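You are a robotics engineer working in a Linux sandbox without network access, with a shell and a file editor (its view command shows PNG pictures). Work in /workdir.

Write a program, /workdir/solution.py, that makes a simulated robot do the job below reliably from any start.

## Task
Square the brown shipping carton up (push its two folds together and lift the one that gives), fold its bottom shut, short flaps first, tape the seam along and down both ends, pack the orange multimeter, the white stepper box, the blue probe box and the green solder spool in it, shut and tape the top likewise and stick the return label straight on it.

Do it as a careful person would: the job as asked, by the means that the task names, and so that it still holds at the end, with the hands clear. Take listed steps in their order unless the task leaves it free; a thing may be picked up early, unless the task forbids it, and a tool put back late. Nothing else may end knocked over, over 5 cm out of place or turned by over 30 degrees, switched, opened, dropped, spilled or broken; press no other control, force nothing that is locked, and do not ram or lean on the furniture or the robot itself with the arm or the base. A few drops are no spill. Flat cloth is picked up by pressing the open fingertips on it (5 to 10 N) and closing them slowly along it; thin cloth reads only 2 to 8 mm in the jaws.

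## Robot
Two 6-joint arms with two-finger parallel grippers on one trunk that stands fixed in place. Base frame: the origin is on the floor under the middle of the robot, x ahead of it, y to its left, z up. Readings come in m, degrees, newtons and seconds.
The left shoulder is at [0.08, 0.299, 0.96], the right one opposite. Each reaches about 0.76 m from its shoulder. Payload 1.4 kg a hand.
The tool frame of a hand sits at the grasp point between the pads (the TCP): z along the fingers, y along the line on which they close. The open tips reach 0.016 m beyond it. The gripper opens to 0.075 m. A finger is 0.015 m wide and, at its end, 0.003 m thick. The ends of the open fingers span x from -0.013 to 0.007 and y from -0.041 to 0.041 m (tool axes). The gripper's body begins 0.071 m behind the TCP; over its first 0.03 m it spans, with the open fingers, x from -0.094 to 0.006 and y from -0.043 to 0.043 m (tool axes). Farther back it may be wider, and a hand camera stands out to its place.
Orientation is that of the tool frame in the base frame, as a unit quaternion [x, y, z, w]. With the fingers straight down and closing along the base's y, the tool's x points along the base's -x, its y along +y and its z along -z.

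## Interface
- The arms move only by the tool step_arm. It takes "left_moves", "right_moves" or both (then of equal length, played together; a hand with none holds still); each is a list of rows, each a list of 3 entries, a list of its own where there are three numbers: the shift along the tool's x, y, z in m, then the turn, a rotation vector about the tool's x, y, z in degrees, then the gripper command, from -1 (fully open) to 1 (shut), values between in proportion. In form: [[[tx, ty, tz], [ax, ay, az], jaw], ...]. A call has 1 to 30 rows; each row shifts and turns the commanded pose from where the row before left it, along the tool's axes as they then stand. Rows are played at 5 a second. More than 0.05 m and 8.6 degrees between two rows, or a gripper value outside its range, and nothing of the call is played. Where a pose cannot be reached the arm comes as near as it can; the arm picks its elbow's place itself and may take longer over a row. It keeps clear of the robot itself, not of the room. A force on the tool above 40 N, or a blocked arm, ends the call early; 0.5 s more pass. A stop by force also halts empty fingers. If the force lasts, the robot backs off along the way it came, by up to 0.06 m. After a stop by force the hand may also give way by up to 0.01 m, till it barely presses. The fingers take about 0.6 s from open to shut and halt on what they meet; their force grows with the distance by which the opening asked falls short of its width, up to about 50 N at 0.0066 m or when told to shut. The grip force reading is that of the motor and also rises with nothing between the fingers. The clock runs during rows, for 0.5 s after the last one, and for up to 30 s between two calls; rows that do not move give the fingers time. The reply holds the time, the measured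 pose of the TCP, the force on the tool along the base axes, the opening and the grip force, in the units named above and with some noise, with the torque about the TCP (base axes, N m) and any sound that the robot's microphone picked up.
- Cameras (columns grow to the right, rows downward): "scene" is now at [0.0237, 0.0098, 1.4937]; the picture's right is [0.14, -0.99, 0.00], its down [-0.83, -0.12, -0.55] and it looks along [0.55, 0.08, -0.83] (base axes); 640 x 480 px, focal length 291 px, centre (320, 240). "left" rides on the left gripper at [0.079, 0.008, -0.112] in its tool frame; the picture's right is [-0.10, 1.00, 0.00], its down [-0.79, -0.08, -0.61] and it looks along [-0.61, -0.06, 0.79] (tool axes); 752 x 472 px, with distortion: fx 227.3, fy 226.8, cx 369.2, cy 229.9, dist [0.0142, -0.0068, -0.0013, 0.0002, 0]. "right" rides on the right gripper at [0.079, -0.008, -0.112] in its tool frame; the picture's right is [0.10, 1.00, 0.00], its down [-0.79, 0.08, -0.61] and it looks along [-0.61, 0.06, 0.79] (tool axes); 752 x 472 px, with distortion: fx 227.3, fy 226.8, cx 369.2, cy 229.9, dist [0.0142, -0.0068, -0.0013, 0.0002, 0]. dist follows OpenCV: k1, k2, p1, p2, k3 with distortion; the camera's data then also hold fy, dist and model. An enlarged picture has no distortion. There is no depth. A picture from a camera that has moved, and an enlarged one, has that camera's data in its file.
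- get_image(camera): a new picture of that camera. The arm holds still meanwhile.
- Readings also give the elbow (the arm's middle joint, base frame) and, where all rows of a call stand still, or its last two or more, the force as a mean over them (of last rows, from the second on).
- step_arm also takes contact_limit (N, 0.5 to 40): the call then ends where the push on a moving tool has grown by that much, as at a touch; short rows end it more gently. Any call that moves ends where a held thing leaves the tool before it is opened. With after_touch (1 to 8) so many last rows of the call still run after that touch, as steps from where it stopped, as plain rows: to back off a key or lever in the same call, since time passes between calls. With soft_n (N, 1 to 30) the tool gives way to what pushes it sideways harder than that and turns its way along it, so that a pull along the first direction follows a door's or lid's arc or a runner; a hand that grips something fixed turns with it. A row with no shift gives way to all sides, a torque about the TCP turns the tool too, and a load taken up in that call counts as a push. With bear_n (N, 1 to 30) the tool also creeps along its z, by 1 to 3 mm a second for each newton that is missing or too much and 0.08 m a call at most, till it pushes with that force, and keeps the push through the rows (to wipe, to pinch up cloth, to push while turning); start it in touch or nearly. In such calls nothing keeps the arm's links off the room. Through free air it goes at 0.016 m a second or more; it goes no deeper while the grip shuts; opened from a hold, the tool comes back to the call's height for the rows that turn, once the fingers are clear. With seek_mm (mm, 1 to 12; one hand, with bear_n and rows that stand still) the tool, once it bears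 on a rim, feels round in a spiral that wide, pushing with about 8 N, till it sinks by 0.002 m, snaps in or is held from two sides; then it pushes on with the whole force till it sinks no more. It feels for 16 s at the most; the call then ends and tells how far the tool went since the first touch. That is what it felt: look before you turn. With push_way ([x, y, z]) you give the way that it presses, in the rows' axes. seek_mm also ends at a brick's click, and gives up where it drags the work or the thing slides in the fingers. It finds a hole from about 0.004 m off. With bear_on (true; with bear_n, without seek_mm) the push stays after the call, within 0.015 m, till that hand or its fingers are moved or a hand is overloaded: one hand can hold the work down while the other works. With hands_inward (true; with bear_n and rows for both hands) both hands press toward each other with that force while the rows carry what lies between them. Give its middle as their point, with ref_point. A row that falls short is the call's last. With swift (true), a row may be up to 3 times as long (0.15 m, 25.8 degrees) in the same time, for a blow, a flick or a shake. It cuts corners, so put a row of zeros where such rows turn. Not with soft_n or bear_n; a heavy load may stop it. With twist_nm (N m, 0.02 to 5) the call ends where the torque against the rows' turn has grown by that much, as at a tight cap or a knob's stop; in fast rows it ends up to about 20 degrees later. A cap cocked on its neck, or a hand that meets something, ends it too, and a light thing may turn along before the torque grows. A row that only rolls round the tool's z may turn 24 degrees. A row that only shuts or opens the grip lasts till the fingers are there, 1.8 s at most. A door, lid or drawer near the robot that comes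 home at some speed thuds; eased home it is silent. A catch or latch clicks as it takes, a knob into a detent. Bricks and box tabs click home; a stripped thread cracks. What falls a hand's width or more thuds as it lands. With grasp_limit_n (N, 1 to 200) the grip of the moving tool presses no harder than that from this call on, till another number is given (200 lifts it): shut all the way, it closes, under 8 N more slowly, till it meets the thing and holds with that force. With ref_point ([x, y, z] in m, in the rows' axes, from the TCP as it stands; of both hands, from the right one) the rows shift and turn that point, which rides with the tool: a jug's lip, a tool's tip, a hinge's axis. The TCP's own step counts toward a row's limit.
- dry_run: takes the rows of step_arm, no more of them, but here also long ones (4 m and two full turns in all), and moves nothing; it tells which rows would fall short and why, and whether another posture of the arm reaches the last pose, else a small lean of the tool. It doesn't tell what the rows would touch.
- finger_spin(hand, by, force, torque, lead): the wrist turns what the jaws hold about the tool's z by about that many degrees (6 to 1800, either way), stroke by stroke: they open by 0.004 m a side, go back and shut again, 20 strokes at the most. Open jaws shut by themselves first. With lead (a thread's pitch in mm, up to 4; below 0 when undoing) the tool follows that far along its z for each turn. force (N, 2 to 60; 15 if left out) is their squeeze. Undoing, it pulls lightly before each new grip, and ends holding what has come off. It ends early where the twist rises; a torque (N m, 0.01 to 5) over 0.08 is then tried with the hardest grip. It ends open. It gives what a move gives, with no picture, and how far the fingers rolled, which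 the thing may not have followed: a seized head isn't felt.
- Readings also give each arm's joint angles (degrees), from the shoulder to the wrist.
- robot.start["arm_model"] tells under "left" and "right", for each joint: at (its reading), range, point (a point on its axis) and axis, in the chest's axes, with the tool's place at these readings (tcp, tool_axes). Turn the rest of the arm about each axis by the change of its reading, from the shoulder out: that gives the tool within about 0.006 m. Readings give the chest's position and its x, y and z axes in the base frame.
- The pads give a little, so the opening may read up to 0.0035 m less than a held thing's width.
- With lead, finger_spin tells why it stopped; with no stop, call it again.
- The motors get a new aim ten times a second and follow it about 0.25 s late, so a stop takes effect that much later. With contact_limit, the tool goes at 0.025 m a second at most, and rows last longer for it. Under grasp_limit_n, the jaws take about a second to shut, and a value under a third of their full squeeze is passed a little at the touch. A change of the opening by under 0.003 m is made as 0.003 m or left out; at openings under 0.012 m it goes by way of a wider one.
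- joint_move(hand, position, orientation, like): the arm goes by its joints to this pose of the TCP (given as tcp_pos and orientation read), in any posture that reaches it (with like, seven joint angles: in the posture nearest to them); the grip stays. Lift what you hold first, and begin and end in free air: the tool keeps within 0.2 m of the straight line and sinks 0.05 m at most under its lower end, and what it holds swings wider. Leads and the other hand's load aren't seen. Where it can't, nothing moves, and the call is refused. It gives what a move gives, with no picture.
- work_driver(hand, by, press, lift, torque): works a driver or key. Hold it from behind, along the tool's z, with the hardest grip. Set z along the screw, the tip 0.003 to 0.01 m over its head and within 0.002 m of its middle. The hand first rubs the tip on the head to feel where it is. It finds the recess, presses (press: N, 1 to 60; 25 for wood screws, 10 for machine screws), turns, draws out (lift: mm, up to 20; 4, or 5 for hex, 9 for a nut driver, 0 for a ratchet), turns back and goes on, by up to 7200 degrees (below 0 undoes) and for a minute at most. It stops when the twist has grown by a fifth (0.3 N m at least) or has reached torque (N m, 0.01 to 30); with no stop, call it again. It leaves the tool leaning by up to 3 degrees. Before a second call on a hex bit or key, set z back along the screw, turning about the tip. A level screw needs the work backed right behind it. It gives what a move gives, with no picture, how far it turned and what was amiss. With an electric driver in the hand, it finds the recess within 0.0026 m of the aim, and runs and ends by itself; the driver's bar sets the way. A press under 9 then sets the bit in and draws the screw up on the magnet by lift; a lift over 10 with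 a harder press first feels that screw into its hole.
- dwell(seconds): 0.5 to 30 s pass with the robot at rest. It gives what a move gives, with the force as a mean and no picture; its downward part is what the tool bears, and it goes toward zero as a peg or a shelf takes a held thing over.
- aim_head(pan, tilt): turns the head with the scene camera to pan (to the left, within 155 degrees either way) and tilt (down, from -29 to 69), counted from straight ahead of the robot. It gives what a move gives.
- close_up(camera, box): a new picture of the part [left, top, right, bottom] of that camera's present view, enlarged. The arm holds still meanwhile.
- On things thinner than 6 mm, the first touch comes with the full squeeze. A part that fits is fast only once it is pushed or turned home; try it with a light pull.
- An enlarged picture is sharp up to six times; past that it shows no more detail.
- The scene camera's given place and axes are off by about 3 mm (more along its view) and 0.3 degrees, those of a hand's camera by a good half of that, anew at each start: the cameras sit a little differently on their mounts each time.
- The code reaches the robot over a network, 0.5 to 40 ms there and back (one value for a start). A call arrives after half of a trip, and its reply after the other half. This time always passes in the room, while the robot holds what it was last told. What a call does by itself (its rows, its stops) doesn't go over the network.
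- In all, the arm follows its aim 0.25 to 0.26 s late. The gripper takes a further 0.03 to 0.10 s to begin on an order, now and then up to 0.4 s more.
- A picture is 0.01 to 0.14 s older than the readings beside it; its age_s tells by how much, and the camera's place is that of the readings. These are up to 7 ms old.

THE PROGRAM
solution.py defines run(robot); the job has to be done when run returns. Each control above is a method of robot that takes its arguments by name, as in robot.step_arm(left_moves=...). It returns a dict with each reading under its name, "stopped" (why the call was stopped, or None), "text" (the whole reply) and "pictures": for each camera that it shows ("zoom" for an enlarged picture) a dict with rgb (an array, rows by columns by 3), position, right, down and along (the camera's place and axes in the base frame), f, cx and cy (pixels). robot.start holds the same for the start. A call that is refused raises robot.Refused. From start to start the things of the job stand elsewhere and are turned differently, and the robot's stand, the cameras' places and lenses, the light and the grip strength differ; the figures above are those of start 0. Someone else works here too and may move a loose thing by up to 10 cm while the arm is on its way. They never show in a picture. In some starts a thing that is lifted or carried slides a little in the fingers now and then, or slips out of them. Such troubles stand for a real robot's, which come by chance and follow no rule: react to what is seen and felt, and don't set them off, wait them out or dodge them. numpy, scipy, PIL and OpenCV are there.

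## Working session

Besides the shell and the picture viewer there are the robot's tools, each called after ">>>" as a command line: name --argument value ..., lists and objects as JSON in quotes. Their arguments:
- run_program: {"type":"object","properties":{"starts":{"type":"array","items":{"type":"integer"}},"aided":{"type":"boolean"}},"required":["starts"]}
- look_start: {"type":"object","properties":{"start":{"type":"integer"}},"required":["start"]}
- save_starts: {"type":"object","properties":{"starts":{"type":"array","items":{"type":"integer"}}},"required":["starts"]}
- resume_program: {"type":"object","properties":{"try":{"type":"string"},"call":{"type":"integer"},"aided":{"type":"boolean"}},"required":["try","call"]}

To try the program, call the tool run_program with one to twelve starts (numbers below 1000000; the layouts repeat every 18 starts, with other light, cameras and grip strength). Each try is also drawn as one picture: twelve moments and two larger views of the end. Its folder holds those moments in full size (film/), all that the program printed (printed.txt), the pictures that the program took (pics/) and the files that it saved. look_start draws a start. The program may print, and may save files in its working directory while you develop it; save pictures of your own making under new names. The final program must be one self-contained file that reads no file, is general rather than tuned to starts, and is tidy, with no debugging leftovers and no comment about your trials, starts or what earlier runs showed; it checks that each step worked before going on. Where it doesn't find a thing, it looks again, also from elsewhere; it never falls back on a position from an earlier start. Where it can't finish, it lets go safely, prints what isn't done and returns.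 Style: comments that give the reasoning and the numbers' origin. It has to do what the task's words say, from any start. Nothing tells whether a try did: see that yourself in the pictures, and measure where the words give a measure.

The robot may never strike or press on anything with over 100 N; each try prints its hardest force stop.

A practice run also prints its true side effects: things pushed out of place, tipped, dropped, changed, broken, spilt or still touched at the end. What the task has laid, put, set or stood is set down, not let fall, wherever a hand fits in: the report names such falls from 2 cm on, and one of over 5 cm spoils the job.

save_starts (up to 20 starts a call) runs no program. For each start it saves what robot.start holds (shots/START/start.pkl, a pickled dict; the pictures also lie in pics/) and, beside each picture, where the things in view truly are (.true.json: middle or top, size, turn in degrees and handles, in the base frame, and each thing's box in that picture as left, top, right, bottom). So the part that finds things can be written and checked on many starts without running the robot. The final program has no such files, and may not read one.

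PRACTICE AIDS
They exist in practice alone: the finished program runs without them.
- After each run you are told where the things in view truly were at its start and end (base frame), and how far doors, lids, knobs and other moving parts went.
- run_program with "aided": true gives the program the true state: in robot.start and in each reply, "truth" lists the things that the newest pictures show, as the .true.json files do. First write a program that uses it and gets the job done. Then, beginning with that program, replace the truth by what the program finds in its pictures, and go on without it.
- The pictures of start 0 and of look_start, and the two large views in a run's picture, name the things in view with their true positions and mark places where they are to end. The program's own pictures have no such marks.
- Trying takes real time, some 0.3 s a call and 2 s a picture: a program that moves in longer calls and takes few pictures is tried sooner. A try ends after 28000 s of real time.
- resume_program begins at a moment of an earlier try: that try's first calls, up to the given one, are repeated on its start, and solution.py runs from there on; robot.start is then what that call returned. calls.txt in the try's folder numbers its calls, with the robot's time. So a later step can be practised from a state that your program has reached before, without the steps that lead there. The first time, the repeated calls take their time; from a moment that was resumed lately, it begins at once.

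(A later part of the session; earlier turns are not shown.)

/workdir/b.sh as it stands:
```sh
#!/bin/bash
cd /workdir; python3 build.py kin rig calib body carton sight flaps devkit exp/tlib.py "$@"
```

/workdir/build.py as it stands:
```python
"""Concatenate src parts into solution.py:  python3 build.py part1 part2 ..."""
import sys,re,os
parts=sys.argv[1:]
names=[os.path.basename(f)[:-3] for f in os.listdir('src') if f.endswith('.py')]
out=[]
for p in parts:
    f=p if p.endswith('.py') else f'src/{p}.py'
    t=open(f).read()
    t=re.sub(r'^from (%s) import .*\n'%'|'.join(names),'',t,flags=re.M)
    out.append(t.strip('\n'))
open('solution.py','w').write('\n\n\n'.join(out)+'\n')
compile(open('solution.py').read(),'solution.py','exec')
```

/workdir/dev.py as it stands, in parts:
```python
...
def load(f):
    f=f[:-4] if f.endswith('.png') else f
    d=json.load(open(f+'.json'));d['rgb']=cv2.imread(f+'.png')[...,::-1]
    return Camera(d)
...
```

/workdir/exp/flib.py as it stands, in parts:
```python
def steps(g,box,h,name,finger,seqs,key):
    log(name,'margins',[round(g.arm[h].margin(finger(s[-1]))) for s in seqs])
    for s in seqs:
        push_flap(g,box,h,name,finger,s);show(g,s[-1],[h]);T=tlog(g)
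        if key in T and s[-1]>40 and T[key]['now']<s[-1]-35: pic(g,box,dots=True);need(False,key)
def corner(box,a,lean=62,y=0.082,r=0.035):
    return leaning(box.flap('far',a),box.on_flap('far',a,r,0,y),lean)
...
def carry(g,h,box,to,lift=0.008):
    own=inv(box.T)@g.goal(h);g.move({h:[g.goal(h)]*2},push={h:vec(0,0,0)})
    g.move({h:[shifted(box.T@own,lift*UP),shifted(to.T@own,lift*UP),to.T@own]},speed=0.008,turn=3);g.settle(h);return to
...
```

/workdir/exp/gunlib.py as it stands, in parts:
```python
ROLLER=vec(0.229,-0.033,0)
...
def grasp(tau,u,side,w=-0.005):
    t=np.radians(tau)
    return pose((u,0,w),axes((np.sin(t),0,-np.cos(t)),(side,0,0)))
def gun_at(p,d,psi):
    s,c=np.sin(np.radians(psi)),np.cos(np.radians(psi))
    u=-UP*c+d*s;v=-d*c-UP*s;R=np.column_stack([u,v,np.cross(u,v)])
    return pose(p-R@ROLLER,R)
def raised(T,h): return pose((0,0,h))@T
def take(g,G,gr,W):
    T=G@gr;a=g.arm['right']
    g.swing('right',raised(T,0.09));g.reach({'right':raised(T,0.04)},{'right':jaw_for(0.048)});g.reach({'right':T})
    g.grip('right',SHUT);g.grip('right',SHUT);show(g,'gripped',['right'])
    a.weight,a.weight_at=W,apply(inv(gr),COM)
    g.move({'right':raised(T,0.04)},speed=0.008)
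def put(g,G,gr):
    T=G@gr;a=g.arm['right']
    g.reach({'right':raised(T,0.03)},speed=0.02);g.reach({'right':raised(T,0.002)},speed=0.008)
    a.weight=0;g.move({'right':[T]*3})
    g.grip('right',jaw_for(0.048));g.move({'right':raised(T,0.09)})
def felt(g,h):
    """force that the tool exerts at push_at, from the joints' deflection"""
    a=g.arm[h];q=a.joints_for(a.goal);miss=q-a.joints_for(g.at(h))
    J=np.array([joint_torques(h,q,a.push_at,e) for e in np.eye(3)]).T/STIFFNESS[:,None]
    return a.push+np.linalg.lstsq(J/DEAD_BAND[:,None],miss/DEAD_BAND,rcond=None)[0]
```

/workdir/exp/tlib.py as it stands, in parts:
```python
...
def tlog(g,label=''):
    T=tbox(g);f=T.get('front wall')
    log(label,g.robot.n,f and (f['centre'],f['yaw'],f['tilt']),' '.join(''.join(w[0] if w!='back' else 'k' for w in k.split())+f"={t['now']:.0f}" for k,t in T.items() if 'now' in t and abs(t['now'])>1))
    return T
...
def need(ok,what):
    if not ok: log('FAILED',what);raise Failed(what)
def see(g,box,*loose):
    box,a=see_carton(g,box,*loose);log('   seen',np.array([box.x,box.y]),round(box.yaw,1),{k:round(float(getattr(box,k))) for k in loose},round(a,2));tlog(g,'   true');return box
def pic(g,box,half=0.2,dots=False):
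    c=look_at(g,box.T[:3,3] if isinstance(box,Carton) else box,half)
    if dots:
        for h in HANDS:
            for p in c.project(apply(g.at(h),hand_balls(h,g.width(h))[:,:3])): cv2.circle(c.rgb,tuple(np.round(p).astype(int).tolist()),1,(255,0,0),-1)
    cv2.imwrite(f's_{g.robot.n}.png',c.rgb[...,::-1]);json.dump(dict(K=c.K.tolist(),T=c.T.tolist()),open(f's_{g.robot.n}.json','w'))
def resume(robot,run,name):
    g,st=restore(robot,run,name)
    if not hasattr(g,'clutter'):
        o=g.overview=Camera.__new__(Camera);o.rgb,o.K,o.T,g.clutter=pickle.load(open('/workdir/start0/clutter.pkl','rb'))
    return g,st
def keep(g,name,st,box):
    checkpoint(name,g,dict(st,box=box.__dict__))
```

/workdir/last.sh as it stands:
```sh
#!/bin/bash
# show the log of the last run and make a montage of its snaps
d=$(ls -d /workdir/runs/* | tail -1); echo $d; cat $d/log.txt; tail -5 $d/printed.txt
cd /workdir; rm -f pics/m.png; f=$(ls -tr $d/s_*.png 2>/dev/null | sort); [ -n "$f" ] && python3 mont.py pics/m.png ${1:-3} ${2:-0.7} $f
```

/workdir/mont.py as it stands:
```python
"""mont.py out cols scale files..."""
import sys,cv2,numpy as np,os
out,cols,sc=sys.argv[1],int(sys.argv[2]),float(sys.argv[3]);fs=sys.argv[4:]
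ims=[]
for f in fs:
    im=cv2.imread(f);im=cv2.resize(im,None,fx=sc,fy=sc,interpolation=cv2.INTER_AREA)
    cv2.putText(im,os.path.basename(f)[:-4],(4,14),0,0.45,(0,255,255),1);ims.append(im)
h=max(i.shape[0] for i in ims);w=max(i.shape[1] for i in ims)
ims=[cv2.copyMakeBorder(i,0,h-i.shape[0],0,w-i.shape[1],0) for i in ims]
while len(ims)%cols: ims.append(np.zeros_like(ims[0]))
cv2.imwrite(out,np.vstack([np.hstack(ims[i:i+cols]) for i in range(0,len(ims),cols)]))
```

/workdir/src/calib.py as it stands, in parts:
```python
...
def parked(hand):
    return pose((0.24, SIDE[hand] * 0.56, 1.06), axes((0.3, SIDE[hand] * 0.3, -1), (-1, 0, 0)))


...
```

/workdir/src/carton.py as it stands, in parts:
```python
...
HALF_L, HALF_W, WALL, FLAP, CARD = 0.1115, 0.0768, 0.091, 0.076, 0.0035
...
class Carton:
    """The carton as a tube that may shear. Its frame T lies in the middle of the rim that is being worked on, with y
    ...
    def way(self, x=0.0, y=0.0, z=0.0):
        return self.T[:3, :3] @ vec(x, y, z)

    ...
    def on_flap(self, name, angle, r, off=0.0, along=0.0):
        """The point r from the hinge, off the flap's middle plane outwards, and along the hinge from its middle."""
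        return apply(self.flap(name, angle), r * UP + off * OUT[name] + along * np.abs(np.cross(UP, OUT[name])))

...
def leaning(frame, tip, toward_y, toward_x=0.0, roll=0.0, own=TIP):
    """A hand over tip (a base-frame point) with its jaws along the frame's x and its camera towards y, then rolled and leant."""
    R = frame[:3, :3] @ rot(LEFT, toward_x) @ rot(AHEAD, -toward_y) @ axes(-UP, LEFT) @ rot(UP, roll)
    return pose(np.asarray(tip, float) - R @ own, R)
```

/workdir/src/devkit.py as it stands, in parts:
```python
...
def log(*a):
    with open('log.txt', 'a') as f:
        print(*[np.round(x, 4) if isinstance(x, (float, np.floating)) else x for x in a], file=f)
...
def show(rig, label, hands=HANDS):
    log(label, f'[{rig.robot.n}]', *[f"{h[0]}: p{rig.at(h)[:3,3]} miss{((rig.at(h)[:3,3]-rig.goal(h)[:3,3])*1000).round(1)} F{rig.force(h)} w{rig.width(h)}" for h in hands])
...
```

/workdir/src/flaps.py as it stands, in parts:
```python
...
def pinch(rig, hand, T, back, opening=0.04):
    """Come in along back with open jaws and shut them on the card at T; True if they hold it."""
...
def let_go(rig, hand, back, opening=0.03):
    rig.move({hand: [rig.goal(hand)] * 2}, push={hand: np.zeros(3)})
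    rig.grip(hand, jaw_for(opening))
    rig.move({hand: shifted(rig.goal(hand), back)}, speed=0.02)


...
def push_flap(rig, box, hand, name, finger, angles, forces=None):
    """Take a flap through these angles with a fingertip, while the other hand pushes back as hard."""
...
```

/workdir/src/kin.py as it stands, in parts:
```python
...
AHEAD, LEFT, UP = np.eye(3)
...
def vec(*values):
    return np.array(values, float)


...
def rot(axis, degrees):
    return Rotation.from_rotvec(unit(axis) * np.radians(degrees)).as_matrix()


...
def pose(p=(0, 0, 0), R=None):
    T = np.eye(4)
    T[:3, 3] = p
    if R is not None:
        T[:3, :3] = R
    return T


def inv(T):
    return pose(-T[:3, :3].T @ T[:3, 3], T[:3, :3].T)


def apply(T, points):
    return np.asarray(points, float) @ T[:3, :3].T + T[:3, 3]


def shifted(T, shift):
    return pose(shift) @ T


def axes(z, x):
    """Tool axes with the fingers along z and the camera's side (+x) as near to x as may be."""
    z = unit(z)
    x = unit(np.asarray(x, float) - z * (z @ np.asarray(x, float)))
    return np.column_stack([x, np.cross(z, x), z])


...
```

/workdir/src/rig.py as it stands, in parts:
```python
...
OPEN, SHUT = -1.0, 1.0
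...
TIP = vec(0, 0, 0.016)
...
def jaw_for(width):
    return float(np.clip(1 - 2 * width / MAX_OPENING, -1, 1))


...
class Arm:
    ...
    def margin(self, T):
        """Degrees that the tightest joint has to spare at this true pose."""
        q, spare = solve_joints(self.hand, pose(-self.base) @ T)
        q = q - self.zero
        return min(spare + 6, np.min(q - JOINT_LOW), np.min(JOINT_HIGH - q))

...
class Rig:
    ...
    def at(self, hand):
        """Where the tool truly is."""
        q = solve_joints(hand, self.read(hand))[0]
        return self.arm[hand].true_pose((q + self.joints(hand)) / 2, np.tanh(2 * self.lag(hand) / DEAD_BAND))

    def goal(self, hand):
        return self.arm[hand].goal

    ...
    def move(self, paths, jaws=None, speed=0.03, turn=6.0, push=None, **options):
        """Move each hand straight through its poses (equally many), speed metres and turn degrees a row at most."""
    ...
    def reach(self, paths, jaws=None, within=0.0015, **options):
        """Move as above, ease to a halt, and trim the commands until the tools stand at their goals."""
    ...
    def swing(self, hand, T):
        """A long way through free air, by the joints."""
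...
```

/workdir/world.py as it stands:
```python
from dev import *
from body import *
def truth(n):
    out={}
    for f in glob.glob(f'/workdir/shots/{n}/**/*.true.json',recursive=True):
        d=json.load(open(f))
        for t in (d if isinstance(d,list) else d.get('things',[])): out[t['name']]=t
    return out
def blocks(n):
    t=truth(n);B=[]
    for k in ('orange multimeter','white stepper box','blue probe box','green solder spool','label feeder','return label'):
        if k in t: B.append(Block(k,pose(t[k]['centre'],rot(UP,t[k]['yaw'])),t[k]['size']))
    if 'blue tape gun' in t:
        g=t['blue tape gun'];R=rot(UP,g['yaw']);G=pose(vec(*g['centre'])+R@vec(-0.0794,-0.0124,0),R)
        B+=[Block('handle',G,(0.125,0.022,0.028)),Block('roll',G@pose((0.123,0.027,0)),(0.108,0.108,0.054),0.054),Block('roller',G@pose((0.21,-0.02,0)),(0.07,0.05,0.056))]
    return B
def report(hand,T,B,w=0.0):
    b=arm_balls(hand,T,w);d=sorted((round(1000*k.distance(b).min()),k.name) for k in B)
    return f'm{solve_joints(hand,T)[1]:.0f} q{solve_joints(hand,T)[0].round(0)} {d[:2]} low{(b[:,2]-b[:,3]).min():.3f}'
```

```bash
cd /workdir && cat src/sight.py src/body.py exp/gunlib.py exp/e25.py exp/e22.py; ls runs | tail -5
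```

```text
from carton import *


def silhouette(cam, blocks):
    mask = np.zeros(cam.rgb.shape[:2], np.uint8)
    for block in blocks:
        cv2.fillConvexPoly(mask, cv2.convexHull(np.round(16 * cam.project(block.corners())).astype(np.int32)), 1, cv2.LINE_8, 4)
    return closed(mask)


def in_view(rig, cam):
    """The pixels that no arm hides."""
    mask = np.ones(cam.rgb.shape[:2], np.uint8)
    for hand in HANDS:
        T, width = rig.at(hand), rig.width(hand)
        balls = arm_balls(hand, T, width)
        depth = apply(inv(cam.T), balls[:, :3])[:, 2]
        for centre, radius in zip(cam.project(balls[depth > 0.1, :3]), (cam.K[0, 0] * (balls[:, 3] + 0.012) / depth)[depth > 0.1]):
            cv2.circle(mask, tuple(np.round(centre).astype(int).tolist()), int(radius), 0, -1)
        fingers = apply(T, [(x, side * (width / 2 + thick), z) for x, z, thick in FINGER for side in (1, -1)])
        cv2.fillConvexPoly(mask, cv2.convexHull(np.round(cam.project(fingers)).astype(np.int32)), 0)
    return mask > 0


def look_at(rig, point, half):
    """An enlarged head-camera picture that reaches about half metres above and below the point."""
    cam = rig.overview
    height, width = cam.rgb.shape[:2]
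    reach = min(height / 2, cam.K[0, 0] * half / apply(inv(cam.T), point)[2]) * vec(width / height, 1)
    centre = np.clip(cam.project(point), reach, vec(width, height) - reach)
    return rig.look("scene", np.r_[centre - reach, centre + reach])


def balanced(rig, cam):
    """The picture smoothed, and scaled so that the bare table is (1, 1, 1)."""
    return cv2.GaussianBlur(cam.rgb.astype(np.float32), (0, 0), 1.2) / rig.grey.astype(np.float32)


def card_pixels(colour):
    # Red less blue is 0.17 or more of a card pixel's sum; the table's is 0 and the white poster's under 0.08.
    return colour[..., 0] - colour[..., 2] > 0.125 * colour.sum(-1) + 0.01


def carton_pixels(colour):
    """The card with its dark cut edges, and with the slots between the flaps filled in."""
    card = card_pixels(colour)
    grey = colour.mean(-1)
    dark_lines = grey < 0.72 * cv2.morphologyEx(grey, cv2.MORPH_CLOSE, np.ones((11, 11), np.uint8))
    return closed(card | (grown(card, 10) & dark_lines))


def fit(cam, seen, known, guess, steps, blurs=(16, 8, 4, 2)):
    """Change the guess's fields (by about their steps at a time) until its silhouette covers the seen pixels.
    Gives the result and the share of its outline, where in view, that lies on theirs."""
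    size = (seen.shape[1] // 2, seen.shape[0] // 2)

    def soft(mask, blur):
        return cv2.GaussianBlur(cv2.resize((mask * known).astype(np.float32), size, interpolation=cv2.INTER_AREA), (0, 0), blur / 2).ravel()

    def model(x):
        return replace(guess, **{name: getattr(guess, name) + step * value for (name, step), value in zip(steps.items(), x)})

    x = np.zeros(len(steps))
    for blur in blurs:
        target = soft(seen, blur)
        for _ in range(6):
            drawn = soft(silhouette(cam, model(x).blocks()), blur)
            slope = np.array([soft(silhouette(cam, model(x + e).blocks()), blur) - drawn for e in np.eye(len(x))])
            normal = slope @ slope.T
            change = np.linalg.solve(normal + (0.002 * normal.max() + 1e-6) * np.eye(len(x)), slope @ (target - drawn))
            x += np.clip(change, -blur, blur)
            if np.abs(change).max() < 0.03 * blur:
                break
    return model(x), agreement(silhouette(cam, model(x).blocks()), seen, known)


def agreement(drawn, seen, known, band=5):
    """The share of the pixels just inside a drawn outline that are seen, less that of the pixels just outside."""
    depth = cv2.distanceTransform(np.uint8(drawn), cv2.DIST_L2, 3) - cv2.distanceTransform(np.uint8(~drawn), cv2.DIST_L2, 3)
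    inside, outside = [seen[(np.abs(depth - side * band) < band / 2) & known] for side in (1, -1)]
    return float(inside.mean() - outside.mean()) if min(len(inside), len(outside)) > 50 else 0.0


def carried_over(mask, source, cam):
    """A mask of one head-camera picture as it lies in another (the head stands still)."""
    H = cam.K @ cam.T[:3, :3].T @ source.T[:3, :3] @ np.linalg.inv(source.K)
    return cv2.warpPerspective(mask.astype(np.float32), H, cam.rgb.shape[1::-1]) > 0.3


def grown(mask, pixels):
    return cv2.dilate(mask.astype(np.uint8), cv2.getStructuringElement(cv2.MORPH_ELLIPSE, (2 * pixels + 1,) * 2)) > 0


def closed(mask, pixels=7):
    square = np.ones((2 * pixels + 1,) * 2, np.uint8)
    return cv2.morphologyEx(mask.astype(np.uint8), cv2.MORPH_CLOSE, square) > 0


def note_clutter(rig, carton):
    """Card-coloured things other than the carton (the poster's drawings, the tape roll) are left out of later fits."""
    cam = rig.overview
    rig.clutter = grown(card_pixels(balanced(rig, cam)) & ~grown(silhouette(cam, carton.blocks()), 4), 1)


def see_carton(rig, guess, *loose):
    """The carton's place, and the named other fields, from a fresh picture."""
    cam = look_at(rig, guess.T[:3, 3] - guess.way(z=WALL / 2), 0.19)
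    steps = dict(x=0.002, y=0.002, yaw=1.0) | dict.fromkeys(loose, 2.0)
    known = in_view(rig, cam) & ~carried_over(rig.clutter, rig.overview, cam)
    return fit(cam, carton_pixels(balanced(rig, cam)), known, guess, steps)
from rig import *

# One finger's outline in the tool frame, measured in side views of the hand: x, z and the thickness there.
FINGER = np.array([(0.005, 0.016, 0.003), (-0.008, 0.016, 0.003), (-0.03, -0.008, 0.008), (-0.06, -0.04, 0.018), (-0.095, -0.056, 0.022),
                   (-0.095, -0.071, 0.022), (0.005, -0.071, 0.022), (0.005, -0.053, 0.022), (0.005, -0.005, 0.007), (0.005, 0.016, 0.003)])


def beads(points, radius, gap):
    """Balls (x, y, z, radius) strung along a line of points."""
    points = np.asarray(points, float)
    centres = np.vstack([np.linspace(a, b, 2 + int(np.linalg.norm(b - a) / gap)) for a, b in zip(points, points[1:])])
    return np.column_stack([centres, np.full(len(centres), radius)])


def hand_balls(hand, width):
    """The gripper as balls in the tool frame: fingers, plate, motor and camera."""
    parts = []
    for side in (1, -1):
        for out in (0, 1):
            parts.append(beads([(x, side * (width / 2 + out * thick), z) for x, z, thick in FINGER], 0.0, 0.012))
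    parts.append(beads([(-0.087, -0.036, -0.079), (-0.002, -0.036, -0.079), (-0.002, 0.036, -0.079), (-0.087, 0.036, -0.079), (-0.087, -0.036, -0.079)], 0.008, 0.012))
    parts.append(beads([(-0.044, 0, -0.1), (-0.044, 0, -0.175)], 0.033, 0.02))
    parts.append(beads([(-0.07, 0, -0.098), (-0.082, 0, -0.098)], 0.018, 0.02))
    parts.append(beads([(-0.01, 0, -0.124), (0.07, 0.008 * SIDE[hand], -0.124)], 0.005, 0.012))
    parts.append([(0.081, 0.008 * SIDE[hand], -0.121, 0.016)])
    return np.vstack(parts)


def arm_balls(hand, T, width):
    """The whole arm as balls in the base frame, with the tool at T."""
    frames = links(hand, solve_joints(hand, T)[0])
    own = hand_balls(hand, width)
    own[:, :3] = apply(T, own[:, :3])
    wrist_motor = apply(frames[3], [(WRIST_LINK, 0, 0.04), (WRIST_LINK, 0, 0.07)])
    elbow, wrist = frames[2][:3, 3], frames[3][:3, 3]
    return np.vstack([own, beads(wrist_motor, 0.036, 0.03), beads([apply(frames[2], (0.04, 0, FOREARM_RISE)), wrist], 0.04, 0.03),
                      beads([frames[1][:3, 3], elbow], 0.045, 0.04)])


class Block:
    """A box, its upright edges rounded if need be (as far as to a cylinder)."""

    def __init__(self, name, T, size, rounding=0.0):
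        self.name, self.T, self.half, self.rounding = name, T, np.asarray(size, float) / 2, rounding

    def corners(self):
        turn = np.radians(np.arange(0, 360, 15) + 7.5) if self.rounding else np.radians((45, 135, 225, 315))
        round_ = np.column_stack([np.cos(turn), np.sin(turn)])
        flat = np.sign(round_) * (self.half[:2] - self.rounding) + self.rounding * round_
        return apply(self.T, [(x, y, z) for x, y in flat for z in (-self.half[2], self.half[2])])

    def distance(self, balls):
        d = np.abs(apply(inv(self.T), balls[:, :3])) - self.half
        flat = d[:, :2] + self.rounding
        d = np.column_stack([np.linalg.norm(np.maximum(flat, 0), axis=1) + np.minimum(flat.max(1), 0) - self.rounding, d[:, 2]])
        return np.linalg.norm(np.maximum(d, 0), axis=1) + np.minimum(d.max(1), 0) - balls[:, 3]


def clearance(balls, blocks):
    return min((block.distance(balls).min() for block in blocks), default=1.0)
ROLLER=vec(0.229,-0.033,0)
COM=vec(0.11,0.01,0)
def grasp(tau,u,side,w=-0.005):
    t=np.radians(tau)
    return pose((u,0,w),axes((np.sin(t),0,-np.cos(t)),(side,0,0)))
def gun_at(p,d,psi):
    s,c=np.sin(np.radians(psi)),np.cos(np.radians(psi))
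    u=-UP*c+d*s;v=-d*c-UP*s;R=np.column_stack([u,v,np.cross(u,v)])
    return pose(p-R@ROLLER,R)
def raised(T,h): return pose((0,0,h))@T
def take(g,G,gr,W):
    T=G@gr;a=g.arm['right']
    g.swing('right',raised(T,0.09));g.reach({'right':raised(T,0.04)},{'right':jaw_for(0.048)});g.reach({'right':T})
    g.grip('right',SHUT);g.grip('right',SHUT);show(g,'gripped',['right'])
    a.weight,a.weight_at=W,apply(inv(gr),COM)
    g.move({'right':raised(T,0.04)},speed=0.008)
def put(g,G,gr):
    T=G@gr;a=g.arm['right']
    g.reach({'right':raised(T,0.03)},speed=0.02);g.reach({'right':raised(T,0.002)},speed=0.008)
    a.weight=0;g.move({'right':[T]*3})
    g.grip('right',jaw_for(0.048));g.move({'right':raised(T,0.09)})
def felt(g,h):
    """force that the tool exerts at push_at, from the joints' deflection"""
    a=g.arm[h];q=a.joints_for(a.goal);miss=q-a.joints_for(g.at(h))
    J=np.array([joint_torques(h,q,a.push_at,e) for e in np.eye(3)]).T/STIFFNESS[:,None]
    return a.push+np.linalg.lstsq(J/DEAD_BAND[:,None],miss/DEAD_BAND,rcond=None)[0]
def run(robot):
    g,st=restore(robot,'042_start0','held');W=st['W']
    B=grasp(15,0.04,1);a=g.arm['right'];a.push_at=apply(inv(B),ROLLER);d=W[:3,1];top=0.169;R=0.012
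    T=lambda y,z,psi:gun_at(apply(W,(0,y,z)),d,psi)@B
    def rep(n,pic=True,half=50):
        r=apply(inv(W)@g.at('right')@inv(B),ROLLER);log(n,f'[{g.robot.n}] roller',r,'miss',((r-apply(inv(W)@g.goal('right')@inv(B),ROLLER))*1000).round(),'felt',(W[:3,:3].T@felt(g,'right')).round(1))
        if pic: snap(g,n,apply(W,r+vec(0,-0.01,0)),half)
    F=lambda y,z:{'right':d*y+UP*z}
    y0=-0.1115-R;p=5
    g.move({'right':T(y0-0.03,top-0.03,p)},speed=0.01)
    g.reach({'right':T(y0-0.008,top-0.04,p)});rep('00',False)
    g.move({'right':[T(y0,top-0.04,p)]*4},speed=0.004,push=F(4,0));rep('01')
    g.move({'right':[T(y0,top-0.02,p)]*2},speed=0.005);rep('02',False)
    g.move({'right':[T(y0,top-0.008,p)]*2},speed=0.005);rep('03',False)
    g.move({'right':[T(y0,top-0.008,p)]*2},speed=0.005,push=F(0,0));rep('04',False)
    g.move({'right':[T(y0,top+R+0.003,p)]*2},speed=0.005);rep('05',False)
    g.move({'right':[T(y0+0.022,top+R+0.002,p)]*2},speed=0.005);rep('06',False)
    g.move({'right':[T(y0+0.022,top+R-0.002,p)]*3},speed=0.005,push=F(0,-4));rep('07')
    g.move({'right':[T(-0.04,top+R-0.002,p)]*2},speed=0.005);rep('08',half=70);tlog(g)
    L=g.goal('left');g.move({'left':[pose((0,0,0.003))@L]*2},push={'left':vec(0,0,0)});g.move({'left':pose(0.03*d+0.03*UP)@L});tlog(g)
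    g.swing('left',parked('left'))
    g.move({'right':[T(0.10,top+R-0.002,-10)]*2},speed=0.008);rep('13',half=90);tlog(g)
    checkpoint('end',g,st)
def run(robot):
    g,st=restore(robot,'041_start0','long')
    g.swing('left',parked('left'))
    W=true_box(g)
    G=pose((0.4247,-0.288,0.769),rot(UP,10))
    A=grasp(0,0.02,-1);B=grasp(15,0.04,1)
    take(g,G,A,4.0)
    G2=pose((0.36,-0.38,0.769),rot(UP,62))
    g.move({'right':raised(G2@A,0.06)},speed=0.02)
    put(g,G2,A)
    take(g,G2,B,4.0);g.move({'right':raised(G2@B,0.2)})
    P=lambda z:W@sidew('left',(0.002,0.06,0.076+0.093+z),50,90)
    g.swing('left',P(0.10));g.reach({'left':P(0.065)},{'left':OPEN})
    for z,F,w in ((0.04,2,0.075),(0.02,6,0.065),(0.005,9,0.055),(0.002,12,0.05)):
        g.move({'left':[P(z)]*2},{'left':jaw_for(w)},speed=0.008,push={'left':-F*UP});show(g,z,['left']);tlog(g)
    snap(g,f'{g.robot.n}',W[:3,3]+0.18*UP,110)
    W=true_box(g);log(W)
    d=W[:3,1];a=g.arm['right']
    T=gun_at(apply(W,(0,-0.16,0.15)),d,45)@B
    log(a.margin(T))
    g.move({'right':raised(T,0.06)},speed=0.02);g.reach({'right':T});show(g,'gun',['right'])
    snap(g,f'{g.robot.n}',W[:3,3]+0.18*UP-0.1*d,110);log(g.robot.truth['blue tape gun']);log(g.at('right')@inv(B))
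    snap(g,f'{g.robot.n}',apply(W,(0,-0.16,0.15)),40)
    c=g.look('right');cv2.imwrite('s_right.png',c.rgb[...,::-1])
    c=g.look('left');cv2.imwrite('s_left.png',c.rgb[...,::-1])
    checkpoint('held',g,dict(st,W=W))
053_start0
054_start0
055_start0
056_start0
057_start0
```

View /workdir/start0/pics/000_scene.png

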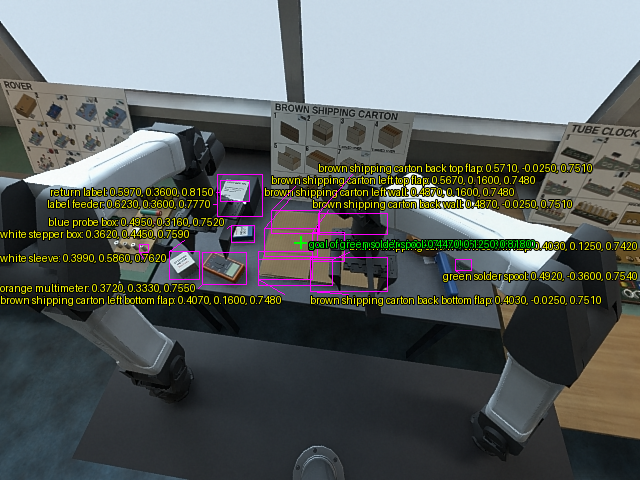

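```bash
cd /workdir && cat > exp/e30.py <<'EOF'
Z=vec(0,0,0)
def long_flaps(g,box,st,end):
    g.swing('right',parked('right'))
    g.move({'left':[corner(box,a) for a in (58,65,72)]},speed=0.008,turn=4);tlog(g)
    g.move({'left':[corner(box,a) for a in (60,48,36)]},speed=0.01,push={'left':Z})
    let_go(g,'left',box.way(0,0.05,0.02),0.02);g.swing('left',parked('left'));box=see(g,replace(box,far=35),'far')
    need(pinch(g,'right',leaning(box.T,box.on_flap('near',0,0.045,0,-0.0),-15,0,180),0.06*UP),'near pinch')
    box=carry(g,'right',box,replace(box,x=0.445,y=-0.03,yaw=55));box=see(g,box)
    keep(g,'turned',st,box)
    return finish(g,box,st,end)
def finish(g,box,st,end):
    own=vec(0,-0.039,0.016);g.arm['left'].push_at=own
    f=lambda a,off=0.004:leaning(box.T,box.on_flap('far',a,np.interp(a,(30,60,90),(0.064,0.066,0.062)),off,0.03),45,np.interp(a,(0,90),(10,25)),0,own)
    g.swing('left',shifted(f(30,0.025),0.06*UP));g.reach({'left':f(30,0.02)},{'left':OPEN})
    for s,F in (((30,45),(0,2)),((60,),(5,)),((75,90),(5.5,6))):
        push_flap(g,box,'left','far',f,s,F);show(g,s[-1],['left']);tlog(g)
    pic(g,box,0.15)
    g.move({'left':[g.goal('left')]*2},{'left':jaw_for(0.064)},push={'left':-10*UP});show(g,'held',['left']);let_go(g,'right',0.07*UP);tlog(g)
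    f=lambda a,off=0.005:leaning(box.T,box.on_flap('near',a,np.interp(a,(0,45,90),(0.058,0.066,0.058)),off,0.0),-12,-45,-90)
    g.arm['right'].push_at=TIP
    g.swing('right',shifted(f(0,0.035),0.05*UP));g.reach({'right':f(0,0.025)},{'right':SHUT});g.move({'right':f(0,0.008)},speed=0.008);pic(g,box,0.15)
    steps(g,box,'right','near',f,((0,7,15),(22,30),(45,60),(75,90)),f'front {end} flap');pic(g,box,0.15)
    keep(g,'both',st,replace(box,near=90))
    g.move({'right':[f(a) for a in (70,50,40)]},speed=0.01,push={'right':Z});g.swing('right',parked('right'))
    g.move({'left':shifted(g.goal('left'),box.way(0.02,0,0.07))},speed=0.01,push={'left':Z});g.swing('left',parked('left'))
    box=see(g,replace(box,far=45,near=45),'far','near');pic(g,box,0.15)
    keep(g,'creased',st,box)
def trial(robot):
    g,st=resume(robot,'054_start0','trapped');box=Carton(**st['box'])
    box=long_flaps(g,box,st,'bottom')
EOF
./b.sh exp/flib.py exp/e30.py
```

```text
(no output)
```

>>> resume_program --try "054_start0" --call 224 --aided true

```text
start 0: the program ran to its end; ended at 277 s after 57 calls; force stops 0; side effects: none; picture: runs/058_start0/film.png
truly, at the start (base frame, m): brown shipping carton middle [0.487, 0.125, 0.742], turned -90.0 degrees; orange multimeter middle [0.372, 0.333, 0.755], turned 164.0 degrees; brown shipping carton inside top [0.447, 0.125, 0.818], turned -90.0 degrees; white stepper box middle [0.362, 0.445, 0.759], turned -40.0 degrees; blue probe box middle [0.495, 0.316, 0.752], turned -167.0 degrees; green solder spool middle [0.492, -0.36, 0.754], turned -75.0 degrees; return label middle [0.597, 0.36, 0.815], turned -90.0 degrees; brown shipping carton back bottom flap middle [0.403, -0.025, 0.751], turned to 0.0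 degrees (shut 90.0, open 0.0); brown shipping carton left bottom flap middle [0.407, 0.16, 0.748], turned to 0.0 degrees (shut 90.0, open 0.0); brown shipping carton front bottom flap middle [0.403, 0.125, 0.742], turned to 0.0 degrees (shut 90.0, open 0.0); brown shipping carton back wall middle [0.487, -0.025, 0.751], turned to 178.0 degrees (shut 90.0, open 0.0); brown shipping carton left wall middle [0.487, 0.16, 0.748], turned to 2.0 degrees (shut 90.0, open 0.0); brown shipping carton left top flap middle [0.567, 0.16, 0.748], turned to 0.0 degrees (shut 90.0, open 0.0); brown shipping carton back top flap middle [0.571, -0.025, 0.751], turned to 0.0 degrees (shut 90.0, open 0.0); white sleeve middle [0.399, 0.586, 0.762], turned 90.0 degrees; label feeder middle [0.623, 0.36, 0.777], turned -90.0 degrees
truly, at the end (base frame, m): brown shipping carton middle [0.395, -0.097, 0.861], turned -35.0 degrees; orange multimeter middle [0.372, 0.333, 0.755], turned 164.0 degrees; brown shipping carton inside top [0.439, -0.034, 0.901], turned -35.0 degrees; white stepper box middle [0.362, 0.445, 0.759], turned -40.0 degrees; blue probe box middle [0.495, 0.316, 0.752], turned -167.0 degrees; green solder spool middle [0.492, -0.36, 0.754], turned -75.0 degrees; return label middle [0.597, 0.36, 0.815], turned -90.0 degrees; white sleeve middle [0.399, 0.586, 0.762], turned 90.0 degrees; white sleeve middle [0.399, 0.612, 0.762], turned 90.0 degrees; white sleeve middle [0.399, 0.638, 0.762], turned 90.0 degrees; white sleeve middle [0.399, 0.664, 0.762], turned 90.0 degrees; digit tube middle [0.457, -0.565, 0.778], turned -104.0 degrees; digit tube middle [0.457, -0.519, 0.778], turned -82.0 degrees; digit tube middle [0.457, -0.611, 0.778], turned -65.0 degrees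; ball castor middle [0.444, 0.625, 0.765], turned -90.0 degrees; red thumb nut middle [0.358, 0.734, 0.746], turned -90.0 degrees
truly, parts that move: brown shipping carton back bottom flap turns from 90 (shut) to 0 (open) degrees: 0 at the start, 0 to 90.3 on the way, 53.1 at the end; brown shipping carton left bottom flap turns from 90 (shut) to 0 (open) degrees: 0 at the start, 0 to 90 on the way, 88.5 at the end; brown shipping carton front bottom flap turns from 90 (shut) to 0 (open) degrees: 0 at the start, -9 to 83.6 on the way, 40.8 at the end; brown shipping carton back wall turns from 90 (shut) to 0 (open) degrees: 178 at the start, 92 to 178 on the way, 92.6 at the end; brown shipping carton left wall turns from 90 (shut) to 0 (open) degrees: 2 at the start, 2 to 88 on the way, 87.4 at the end; brown shipping carton left top flap turns from 90 (shut) to 0 (open) degrees: 0 at the start, 0 to 0 on the way, 0 at the end; brown shipping carton back top flap turns from 90 (shut) to 0 (open) degrees: 0 at the start, 0 to 1.8 on the way, 1.4 at the end; brown shipping carton right bottom flap turns from 90 (shut) to 0 (open) degrees: 88.7 at the start, 87.8 to 90 on the way, 88.8 at the end
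```

```bash
cd /workdir && ./last.sh 2 0.7
```

```text
/workdir/runs/058_start0
 227 ([0.354, -0.056, 0.861], -79.0, 90) lbf=88 lw=87 kbf=70 fbf=-9 kw=93 rbf=89 ktf=2 rw=87
   seen [ 0.4427 -0.0425] 12.1 {'far': 34} 0.92
   true 234 ([0.362, -0.058, 0.861], -78.0, 90) 
   seen [ 0.4459 -0.0335] 55.3 {} 0.82
   true 244 ([0.393, -0.096, 0.863], -35.0, 90) lbf=82 lw=88 kbf=32 kw=92 rbf=88
CHECKPOINT turned call 244 t 242.9
45 [250] l: p[0.457  0.0488 0.9557] miss[-0.2 -0.   0.8] F[2.1 2.6 4.8] w0.0744
 251 ([0.393, -0.096, 0.862], -35.0, 90) lbf=84 lw=88 kbf=43 kw=92 rbf=88 ktf=1
60 [252] l: p[0.4454 0.0343 0.9383] miss[-4.9 -4.6 -2.5] F[0.5 2.7 6.9] w0.0744
 253 ([0.393, -0.096, 0.862], -35.0, 90) lbf=87 lw=87 kbf=63 kw=93 rbf=89 ktf=1
90 [254] l: p[0.4399 0.034  0.9017] miss[-6.3  1.  -3.1] F[-2.   0.2 10.6] w0.0748
 255 ([0.394, -0.096, 0.862], -35.0, 90) lbf=90 lw=87 kbf=90 kw=93 rbf=90 ktf=1
held [257] l: p[0.4411 0.0336 0.9017] miss[-5.1  0.6 -3.1] F[-2.8  2.1 12.2] w0.0642
 261 ([0.394, -0.096, 0.861], -35.0, 90) lbf=90 lw=87 kbf=90 kw=93 rbf=90 ktf=2 rw=87
near margins [52, 53, 54, 54]
15 [266] r: p[ 0.4096 -0.092   0.985 ] miss[7.8 4.6 7.1] F[-10.3  -7.6  -1.5] w0.0
 267 ([0.394, -0.097, 0.861], -35.0, 90) lbf=90 lw=87 kbf=90 fbf=18 kw=93 rbf=90 ktf=1 rw=87
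30 [268] r: p[ 0.4188 -0.0787  0.979 ] miss[7.6 4.3 3.6] F[-11.5  -8.4  -2.4] w0.0
 269 ([0.394, -0.097, 0.861], -35.0, 90) lbf=90 lw=87 kbf=90 fbf=31 kw=93 rbf=90 ktf=1 rw=87
60 [270] r: p[ 0.4308 -0.0606  0.9587] miss[5.3 1.9 4.6] F[-0.6 -3.5  6.7] w0.0
 271 ([0.394, -0.097, 0.861], -35.0, 90) lbf=90 lw=87 kbf=90 fbf=55 kw=93 rbf=90 ktf=1 rw=87
90 [272] r: p[ 0.4363 -0.0524  0.9295] miss[7.7 5.5 6.5] F[1.5 0.3 7. ] w0.0
 273 ([0.394, -0.097, 0.861], -35.0, 90) lbf=90 lw=87 kbf=90 fbf=84 kw=93 rbf=90 ktf=1 rw=87
CHECKPOINT both call 274 t 269.1
   seen [ 0.4456 -0.0336] 55.3 {'far': 54, 'near': 44} 0.86
   true 280 ([0.395, -0.097, 0.861], -35.0, 90) 
CHECKPOINT creased call 281 t 276.6
```

View /workdir/pics/m.png

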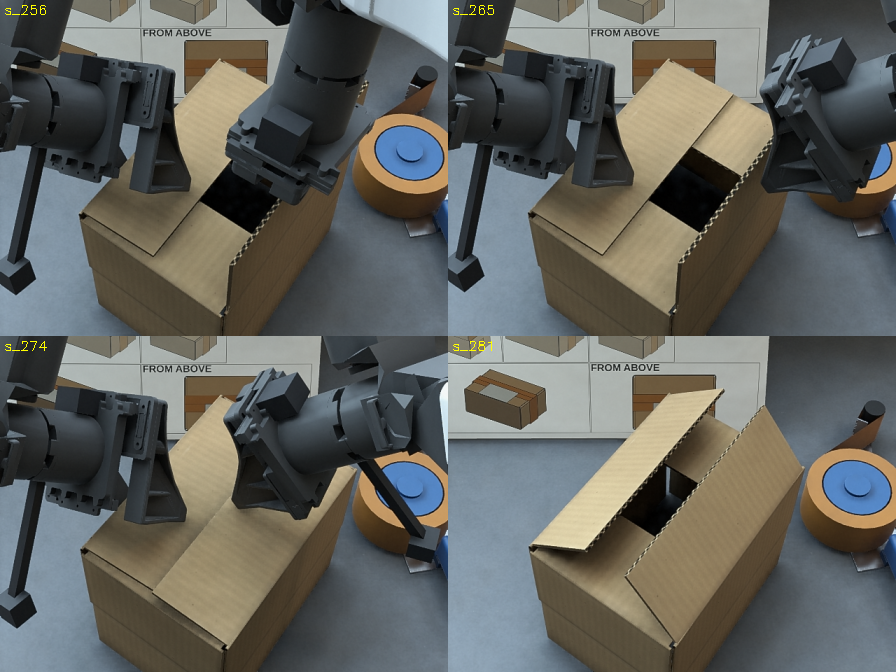

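```bash
cd /workdir && cat > tt2.py <<'EOF'
import json,glob,pickle,numpy as np
for s in range(18):
    T={}
    for f in glob.glob(f'shots/{s}/pics/*.true.json'):
        d=json.load(open(f))
        for t in (d if isinstance(d,list) else d.get('things',d)): T[t['name']]=t
    def p(n):
        t=T.get(n)
        if not t: return '      --       '
        c=t.get('centre') or t.get('middle');return f"{c[0]:.2f},{c[1]:+.2f},{t.get('yaw',0):+4.0f}"
    print(s,'|'.join(p(n) for n in ('brown shipping carton','blue tape gun','green solder spool','orange multimeter','white stepper box','blue probe box','return label','label feeder')))
print({k:{a:b for a,b in v.items() if a!='box'} for k,v in T.items() if 'gun' in k or 'label' in k or 'spool' in k})
EOF
python3 tt2.py; cat exp/e28.py | grep -n -A14 'def fetch'; cat exp/e26.py 2>/dev/null | head -5; cat t7.py | head -40
```

```text
0 0.49,+0.12, -90|      --       |0.49,-0.36, -75|0.37,+0.33,+164|0.36,+0.45, -40|0.49,+0.32,-167|0.60,+0.36, -90|0.62,+0.36, -90
1 0.40,+0.02, -80|      --       |0.49,-0.50,  -4|0.35,+0.22, +94|0.35,+0.37, +26|0.48,+0.38,-136|0.49,+0.26,-101|0.52,+0.26,-101
2 0.49,+0.12, -90|      --       |0.49,-0.36, -75|0.40,+0.39, -80|0.44,+0.48, -81|0.52,+0.33,-179|0.60,+0.36, -90|      --       
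3 0.49,-0.01, -68|      --       |0.50,-0.49,+175|0.46,+0.20, -74|0.57,+0.23, -19|0.50,+0.36, -65|0.69,+0.26, -61|      --       
4 0.47,+0.13, -78|0.51,-0.20,  +5|0.37,-0.35,-171|0.41,+0.39,+167|0.38,+0.51,-147|0.53,+0.44, -86|0.64,+0.43,-111|      --       
5 0.34,+0.01, -86|      --       |0.41,-0.46, -84|0.47,+0.23,-163|0.35,+0.25, -44|0.37,+0.36, +50|0.58,+0.27, -96|      --       
6       --       |0.51,-0.31, +10|0.53,-0.45,+135|0.47,+0.27,+180|0.34,+0.41,  -2|0.33,+0.31, -10|0.60,+0.31, -90|0.62,+0.31, -90
7 0.44,+0.07, -90|      --       |0.45,-0.45, -12|0.38,+0.24, +78|0.37,+0.46, +54|0.34,+0.37, +60|0.55,+0.31, -90|0.57,+0.31, -90
8 0.40,+0.10, -91|      --       |0.39,-0.40,-159|0.43,+0.44,+166|0.34,+0.40,-118|0.32,+0.29,+146|0.55,+0.38,-109|0.57,+0.37,-109
9 0.47,+0.13, -87|      --       |0.48,-0.40, -18|0.48,+0.32,-129|0.38,+0.46,+117|0.48,+0.45,-137|0.60,+0.39,-100|0.63,+0.39,-100
10 0.52,+0.06, -89|      --       |0.47,-0.46,-151|0.53,+0.26, -66|0.45,+0.36, -94|0.55,+0.42,-175|0.67,+0.33, -60|      --       
11 0.39,+0.03, -87|0.47,-0.30,  +3|0.53,-0.42, -54|0.41,+0.26,  +5|0.31,+0.35, +26|0.49,+0.39,  -7|0.57,+0.33, -91|      --       
12       --       |      --       |0.55,-0.43,  -4|0.39,+0.24,+106|0.38,+0.42, -37|0.52,+0.28,+102|0.63,+0.31, -73|      --       
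13       --       |      --       |0.54,-0.31, -75|0.51,+0.40,-106|0.39,+0.54, +62|0.54,+0.48, +95|0.65,+0.41, -90|0.67,+0.41, -90
14 0.49,-0.03, -80|      --       |0.52,-0.55,  -2|0.54,+0.32,+102|0.42,+0.20,+138|0.53,+0.18,+104|0.66,+0.19, -89|      --       
15 0.46,+0.08, -77|      --       |0.45,-0.36, -99|0.46,+0.37,+133|0.57,+0.40, -24|0.46,+0.48, -74|0.72,+0.35, -96|      --       
16 0.43,+0.04, -75|      --       |0.55,-0.41, -83|0.43,+0.27,  -3|0.44,+0.41, -50|0.52,+0.39,  +3|0.59,+0.30, -90|      --       
17 0.37,+0.18, -87|      --       |0.49,-0.33, +20|0.34,+0.41, -92|0.41,+0.51, -20|0.32,+0.50,+161|0.55,+0.41, -88|      --       
{'green solder spool': {'name': 'green solder spool', 'centre': [0.494, -0.331, 0.754], 'size': [0.052, 0.052, 0.028], 'yaw': 20.0, 'tilt': 0, 'foot_top_z': [0.74, 0.768]}, 'return label': {'name': 'return label', 'centre': [0.55, 0.41, 0.815], 'size': [0.076, 0.114, 0.0], 'yaw': -88.0, 'tilt': 0, 'foot_top_z': [0.814, 0.816]}}
26:def fetch(g):
27-    G=pose((0.4297,-0.288,0.771),rot(UP,10));A=grasp(0,0.02,-1);B=grasp(15,0.04,1)
28-    take(g,G,A,4.0)
29-    G2=pose((0.36,-0.38,0.771),rot(UP,62))
30-    g.move({'right':raised(G2@A,0.06)},speed=0.02);put(g,G2,A)
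31-    take(g,G2,B,4.0);g.move({'right':raised(G2@B,0.2)})
32-def trial(robot):
33-    g,st=resume(robot,'054_start0','trapped');box=Carton(**st['box'])
34-    box=long_flaps(g,box,st,'bottom')
35-    fetch(g);pic(g,vec(0.45,-0.15,0.85),0.3)
36-    keep(g,'gun',st,box)
def rim(g,level):
    T=tbox(g);f=T['front wall'];a=[t['now'] if k!='back wall' else 180-t['now'] for k,t in T.items() if k.endswith(' wall') and 'now' in t]
    a=np.radians(a[0] if a else 90);c=np.array(f['centre'])+rot(UP,f['yaw']+90)@vec(np.sin(a),-np.cos(a),0)*HALF_W
    return pose((c[0]-0.005,c[1],0.738+level),rot(UP,wrap(f['yaw']+90-50,180)+50))
def steps(g,W,h,name,finger,seqs,key):
from world import *
exec(open('exp/gunlib.py').read())
def stroke(c,d,top,p0,p1):
    return [(c-0.135*d+(top-0.045)*UP,p0),(c-0.125*d+(top+0.015)*UP,p0),(c+(top+.012)*UP,min(p0,0)),(c+0.125*d+(top+.015)*UP,p1*0.6),(c+0.125*d+(top-0.045)*UP,p1),(c+0.15*d+(top-0.045)*UP,p1)]
if __name__=='__main__':
  for az in range(75,200,15):
    d=rot(UP,az)@vec(1,0,0);ex=0.1135*abs(d[0])+0.0785*abs(d[1])
    for side in (1,-1):
      res=[]
      for tau in (-30,-15,0,15,30,45):
        for u in (0.04,):
          g=grasp(tau,u if side>0 else 0.02,side)
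          for x in np.arange(0.39,0.54,0.035):
            for y in (-0.1,-0.05,0,0.05,0.1):
              m=max(min(solve_joints('right',gun_at(p,d,psi)@g)[1] for top in (0.838,0.91) for p,psi in stroke(vec(x,y,0),d,top,p0,-47)) for p0 in (0,20))
              res.append((round(m),tau,round(float(x),2),y))
      print(az,side,sorted(res)[::-1][:6])
```

```bash
cd /workdir && cat > exp/e31.py <<'EOF'
Z=vec(0,0,0)
A=grasp(0,0.02,-1);B=grasp(15,0.04,1)
def fetch(g):
    G=pose((0.4297,-0.288,0.771),rot(UP,10))
    take(g,G,A,4.0)
    G2=pose((0.36,-0.38,0.771),rot(UP,62))
    g.move({'right':raised(G2@A,0.06)},speed=0.02);put(g,G2,A)
    take(g,G2,B,4.0);g.move({'right':raised(G2@B,0.2)})
def astride(g,box):
    P=lambda z:leaning(box.T,apply(box.T,(0,0.06,z+0.002)),50)
    g.arm['left'].push_at=TIP
    log('astride margin',g.arm['left'].margin(P(0.1)),g.arm['left'].margin(P(0)))
    g.swing('left',P(0.10));g.reach({'left':P(0.065)},{'left':OPEN})
    for z,F,w in ((0.04,2,0.075),(0.02,6,0.065),(0.005,9,0.055),(0.002,12,0.05)):
        g.move({'left':[P(z)]*2},{'left':jaw_for(w)},speed=0.008,push={'left':-F*UP})
    show(g,'astride',['left']);tlog(g)
R_=0.012
def tools(g,box):
    d=box.way(y=1);g.arm['right'].push_at=apply(inv(B),ROLLER)
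    T=lambda y,z,psi:gun_at(apply(box.T,(0,y,z+0.002)),d,psi)@B
    def rep(n,half=None):
        r=apply(inv(box.T)@g.at('right')@inv(B),ROLLER);log(n,f'[{g.robot.n}] roller',r,'miss',((r-apply(inv(box.T)@g.goal('right')@inv(B),ROLLER))*1000).round(),'felt',(box.T[:3,:3].T@felt(g,'right')).round(1),'margin',round(g.arm['right'].margin(g.goal('right'))))
        if half: pic(g,apply(box.T,r),half)
    return T,rep,lambda y,z:{'right':d*y+UP*z}
def first_end(g,box):
    T,rep,F=tools(g,box);y0=-HALF_L-R_;p=5
    g.move({'right':T(y0-0.03,0.06,p)},speed=0.02)
    g.move({'right':T(y0-0.03,-0.035,p)},speed=0.01)
    g.reach({'right':T(y0-0.008,-0.045,p)});rep('before',0.12)
    g.move({'right':[T(y0,-0.045,p)]*4},speed=0.004,push=F(4,0));rep('on wall')
    g.move({'right':[T(y0,-0.008,p)]*2},speed=0.005);rep('up')
    g.move({'right':[T(y0,-0.008,p)]*2},speed=0.005,push=F(0,0))
    g.move({'right':[T(y0,R_+0.003,p),T(y0+0.022,R_+0.002,p)]},speed=0.005)
    g.move({'right':[T(y0+0.022,R_-0.002,p)]*3},speed=0.005,push=F(0,-4));rep('on top')
    g.move({'right':[T(-0.04,R_-0.002,p)]*2},speed=0.005);rep('laid',0.14);tlog(g)
def side_hold(g,box):
    L=g.goal('left');g.move({'left':[shifted(L,0.003*UP)]*2},push={'left':Z});g.move({'left':shifted(L,box.way(0,0.03,0.04))})
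    R=box.T[:3,:3]@axes(-rot(UP,37)@vec(np.sin(np.radians(57)),0,np.cos(np.radians(57))),-UP)@rot(UP,-70)
    H=lambda z:pose(apply(box.T,(0.058,0.03,z+0.002))-R@TIP,R)
    log('hold margin',g.arm['left'].margin(H(0)))
    g.move({'left':H(0.04)},{'left':SHUT});g.reach({'left':H(0.012)});g.move({'left':[H(0.002)]*3},speed=0.005,push={'left':-12*UP});show(g,'side',['left']);tlog(g)
def second_end(g,box):
    T,rep,F=tools(g,box);y1=HALF_L+R_
    g.move({'right':[T(0.10,R_-0.002,-25)]*2},speed=0.008,turn=3);rep('end',0.16);tlog(g)
def trial(robot):
    g,st=resume(robot,'058_start0','creased');box=Carton(**st['box'])
    fetch(g);astride(g,box);keep(g,'astride',st,box)
    first_end(g,box);side_hold(g,box);second_end(g,box);keep(g,'end',st,box)
EOF
./b.sh exp/gunlib.py exp/e31.py
```

```text
(no output)
```

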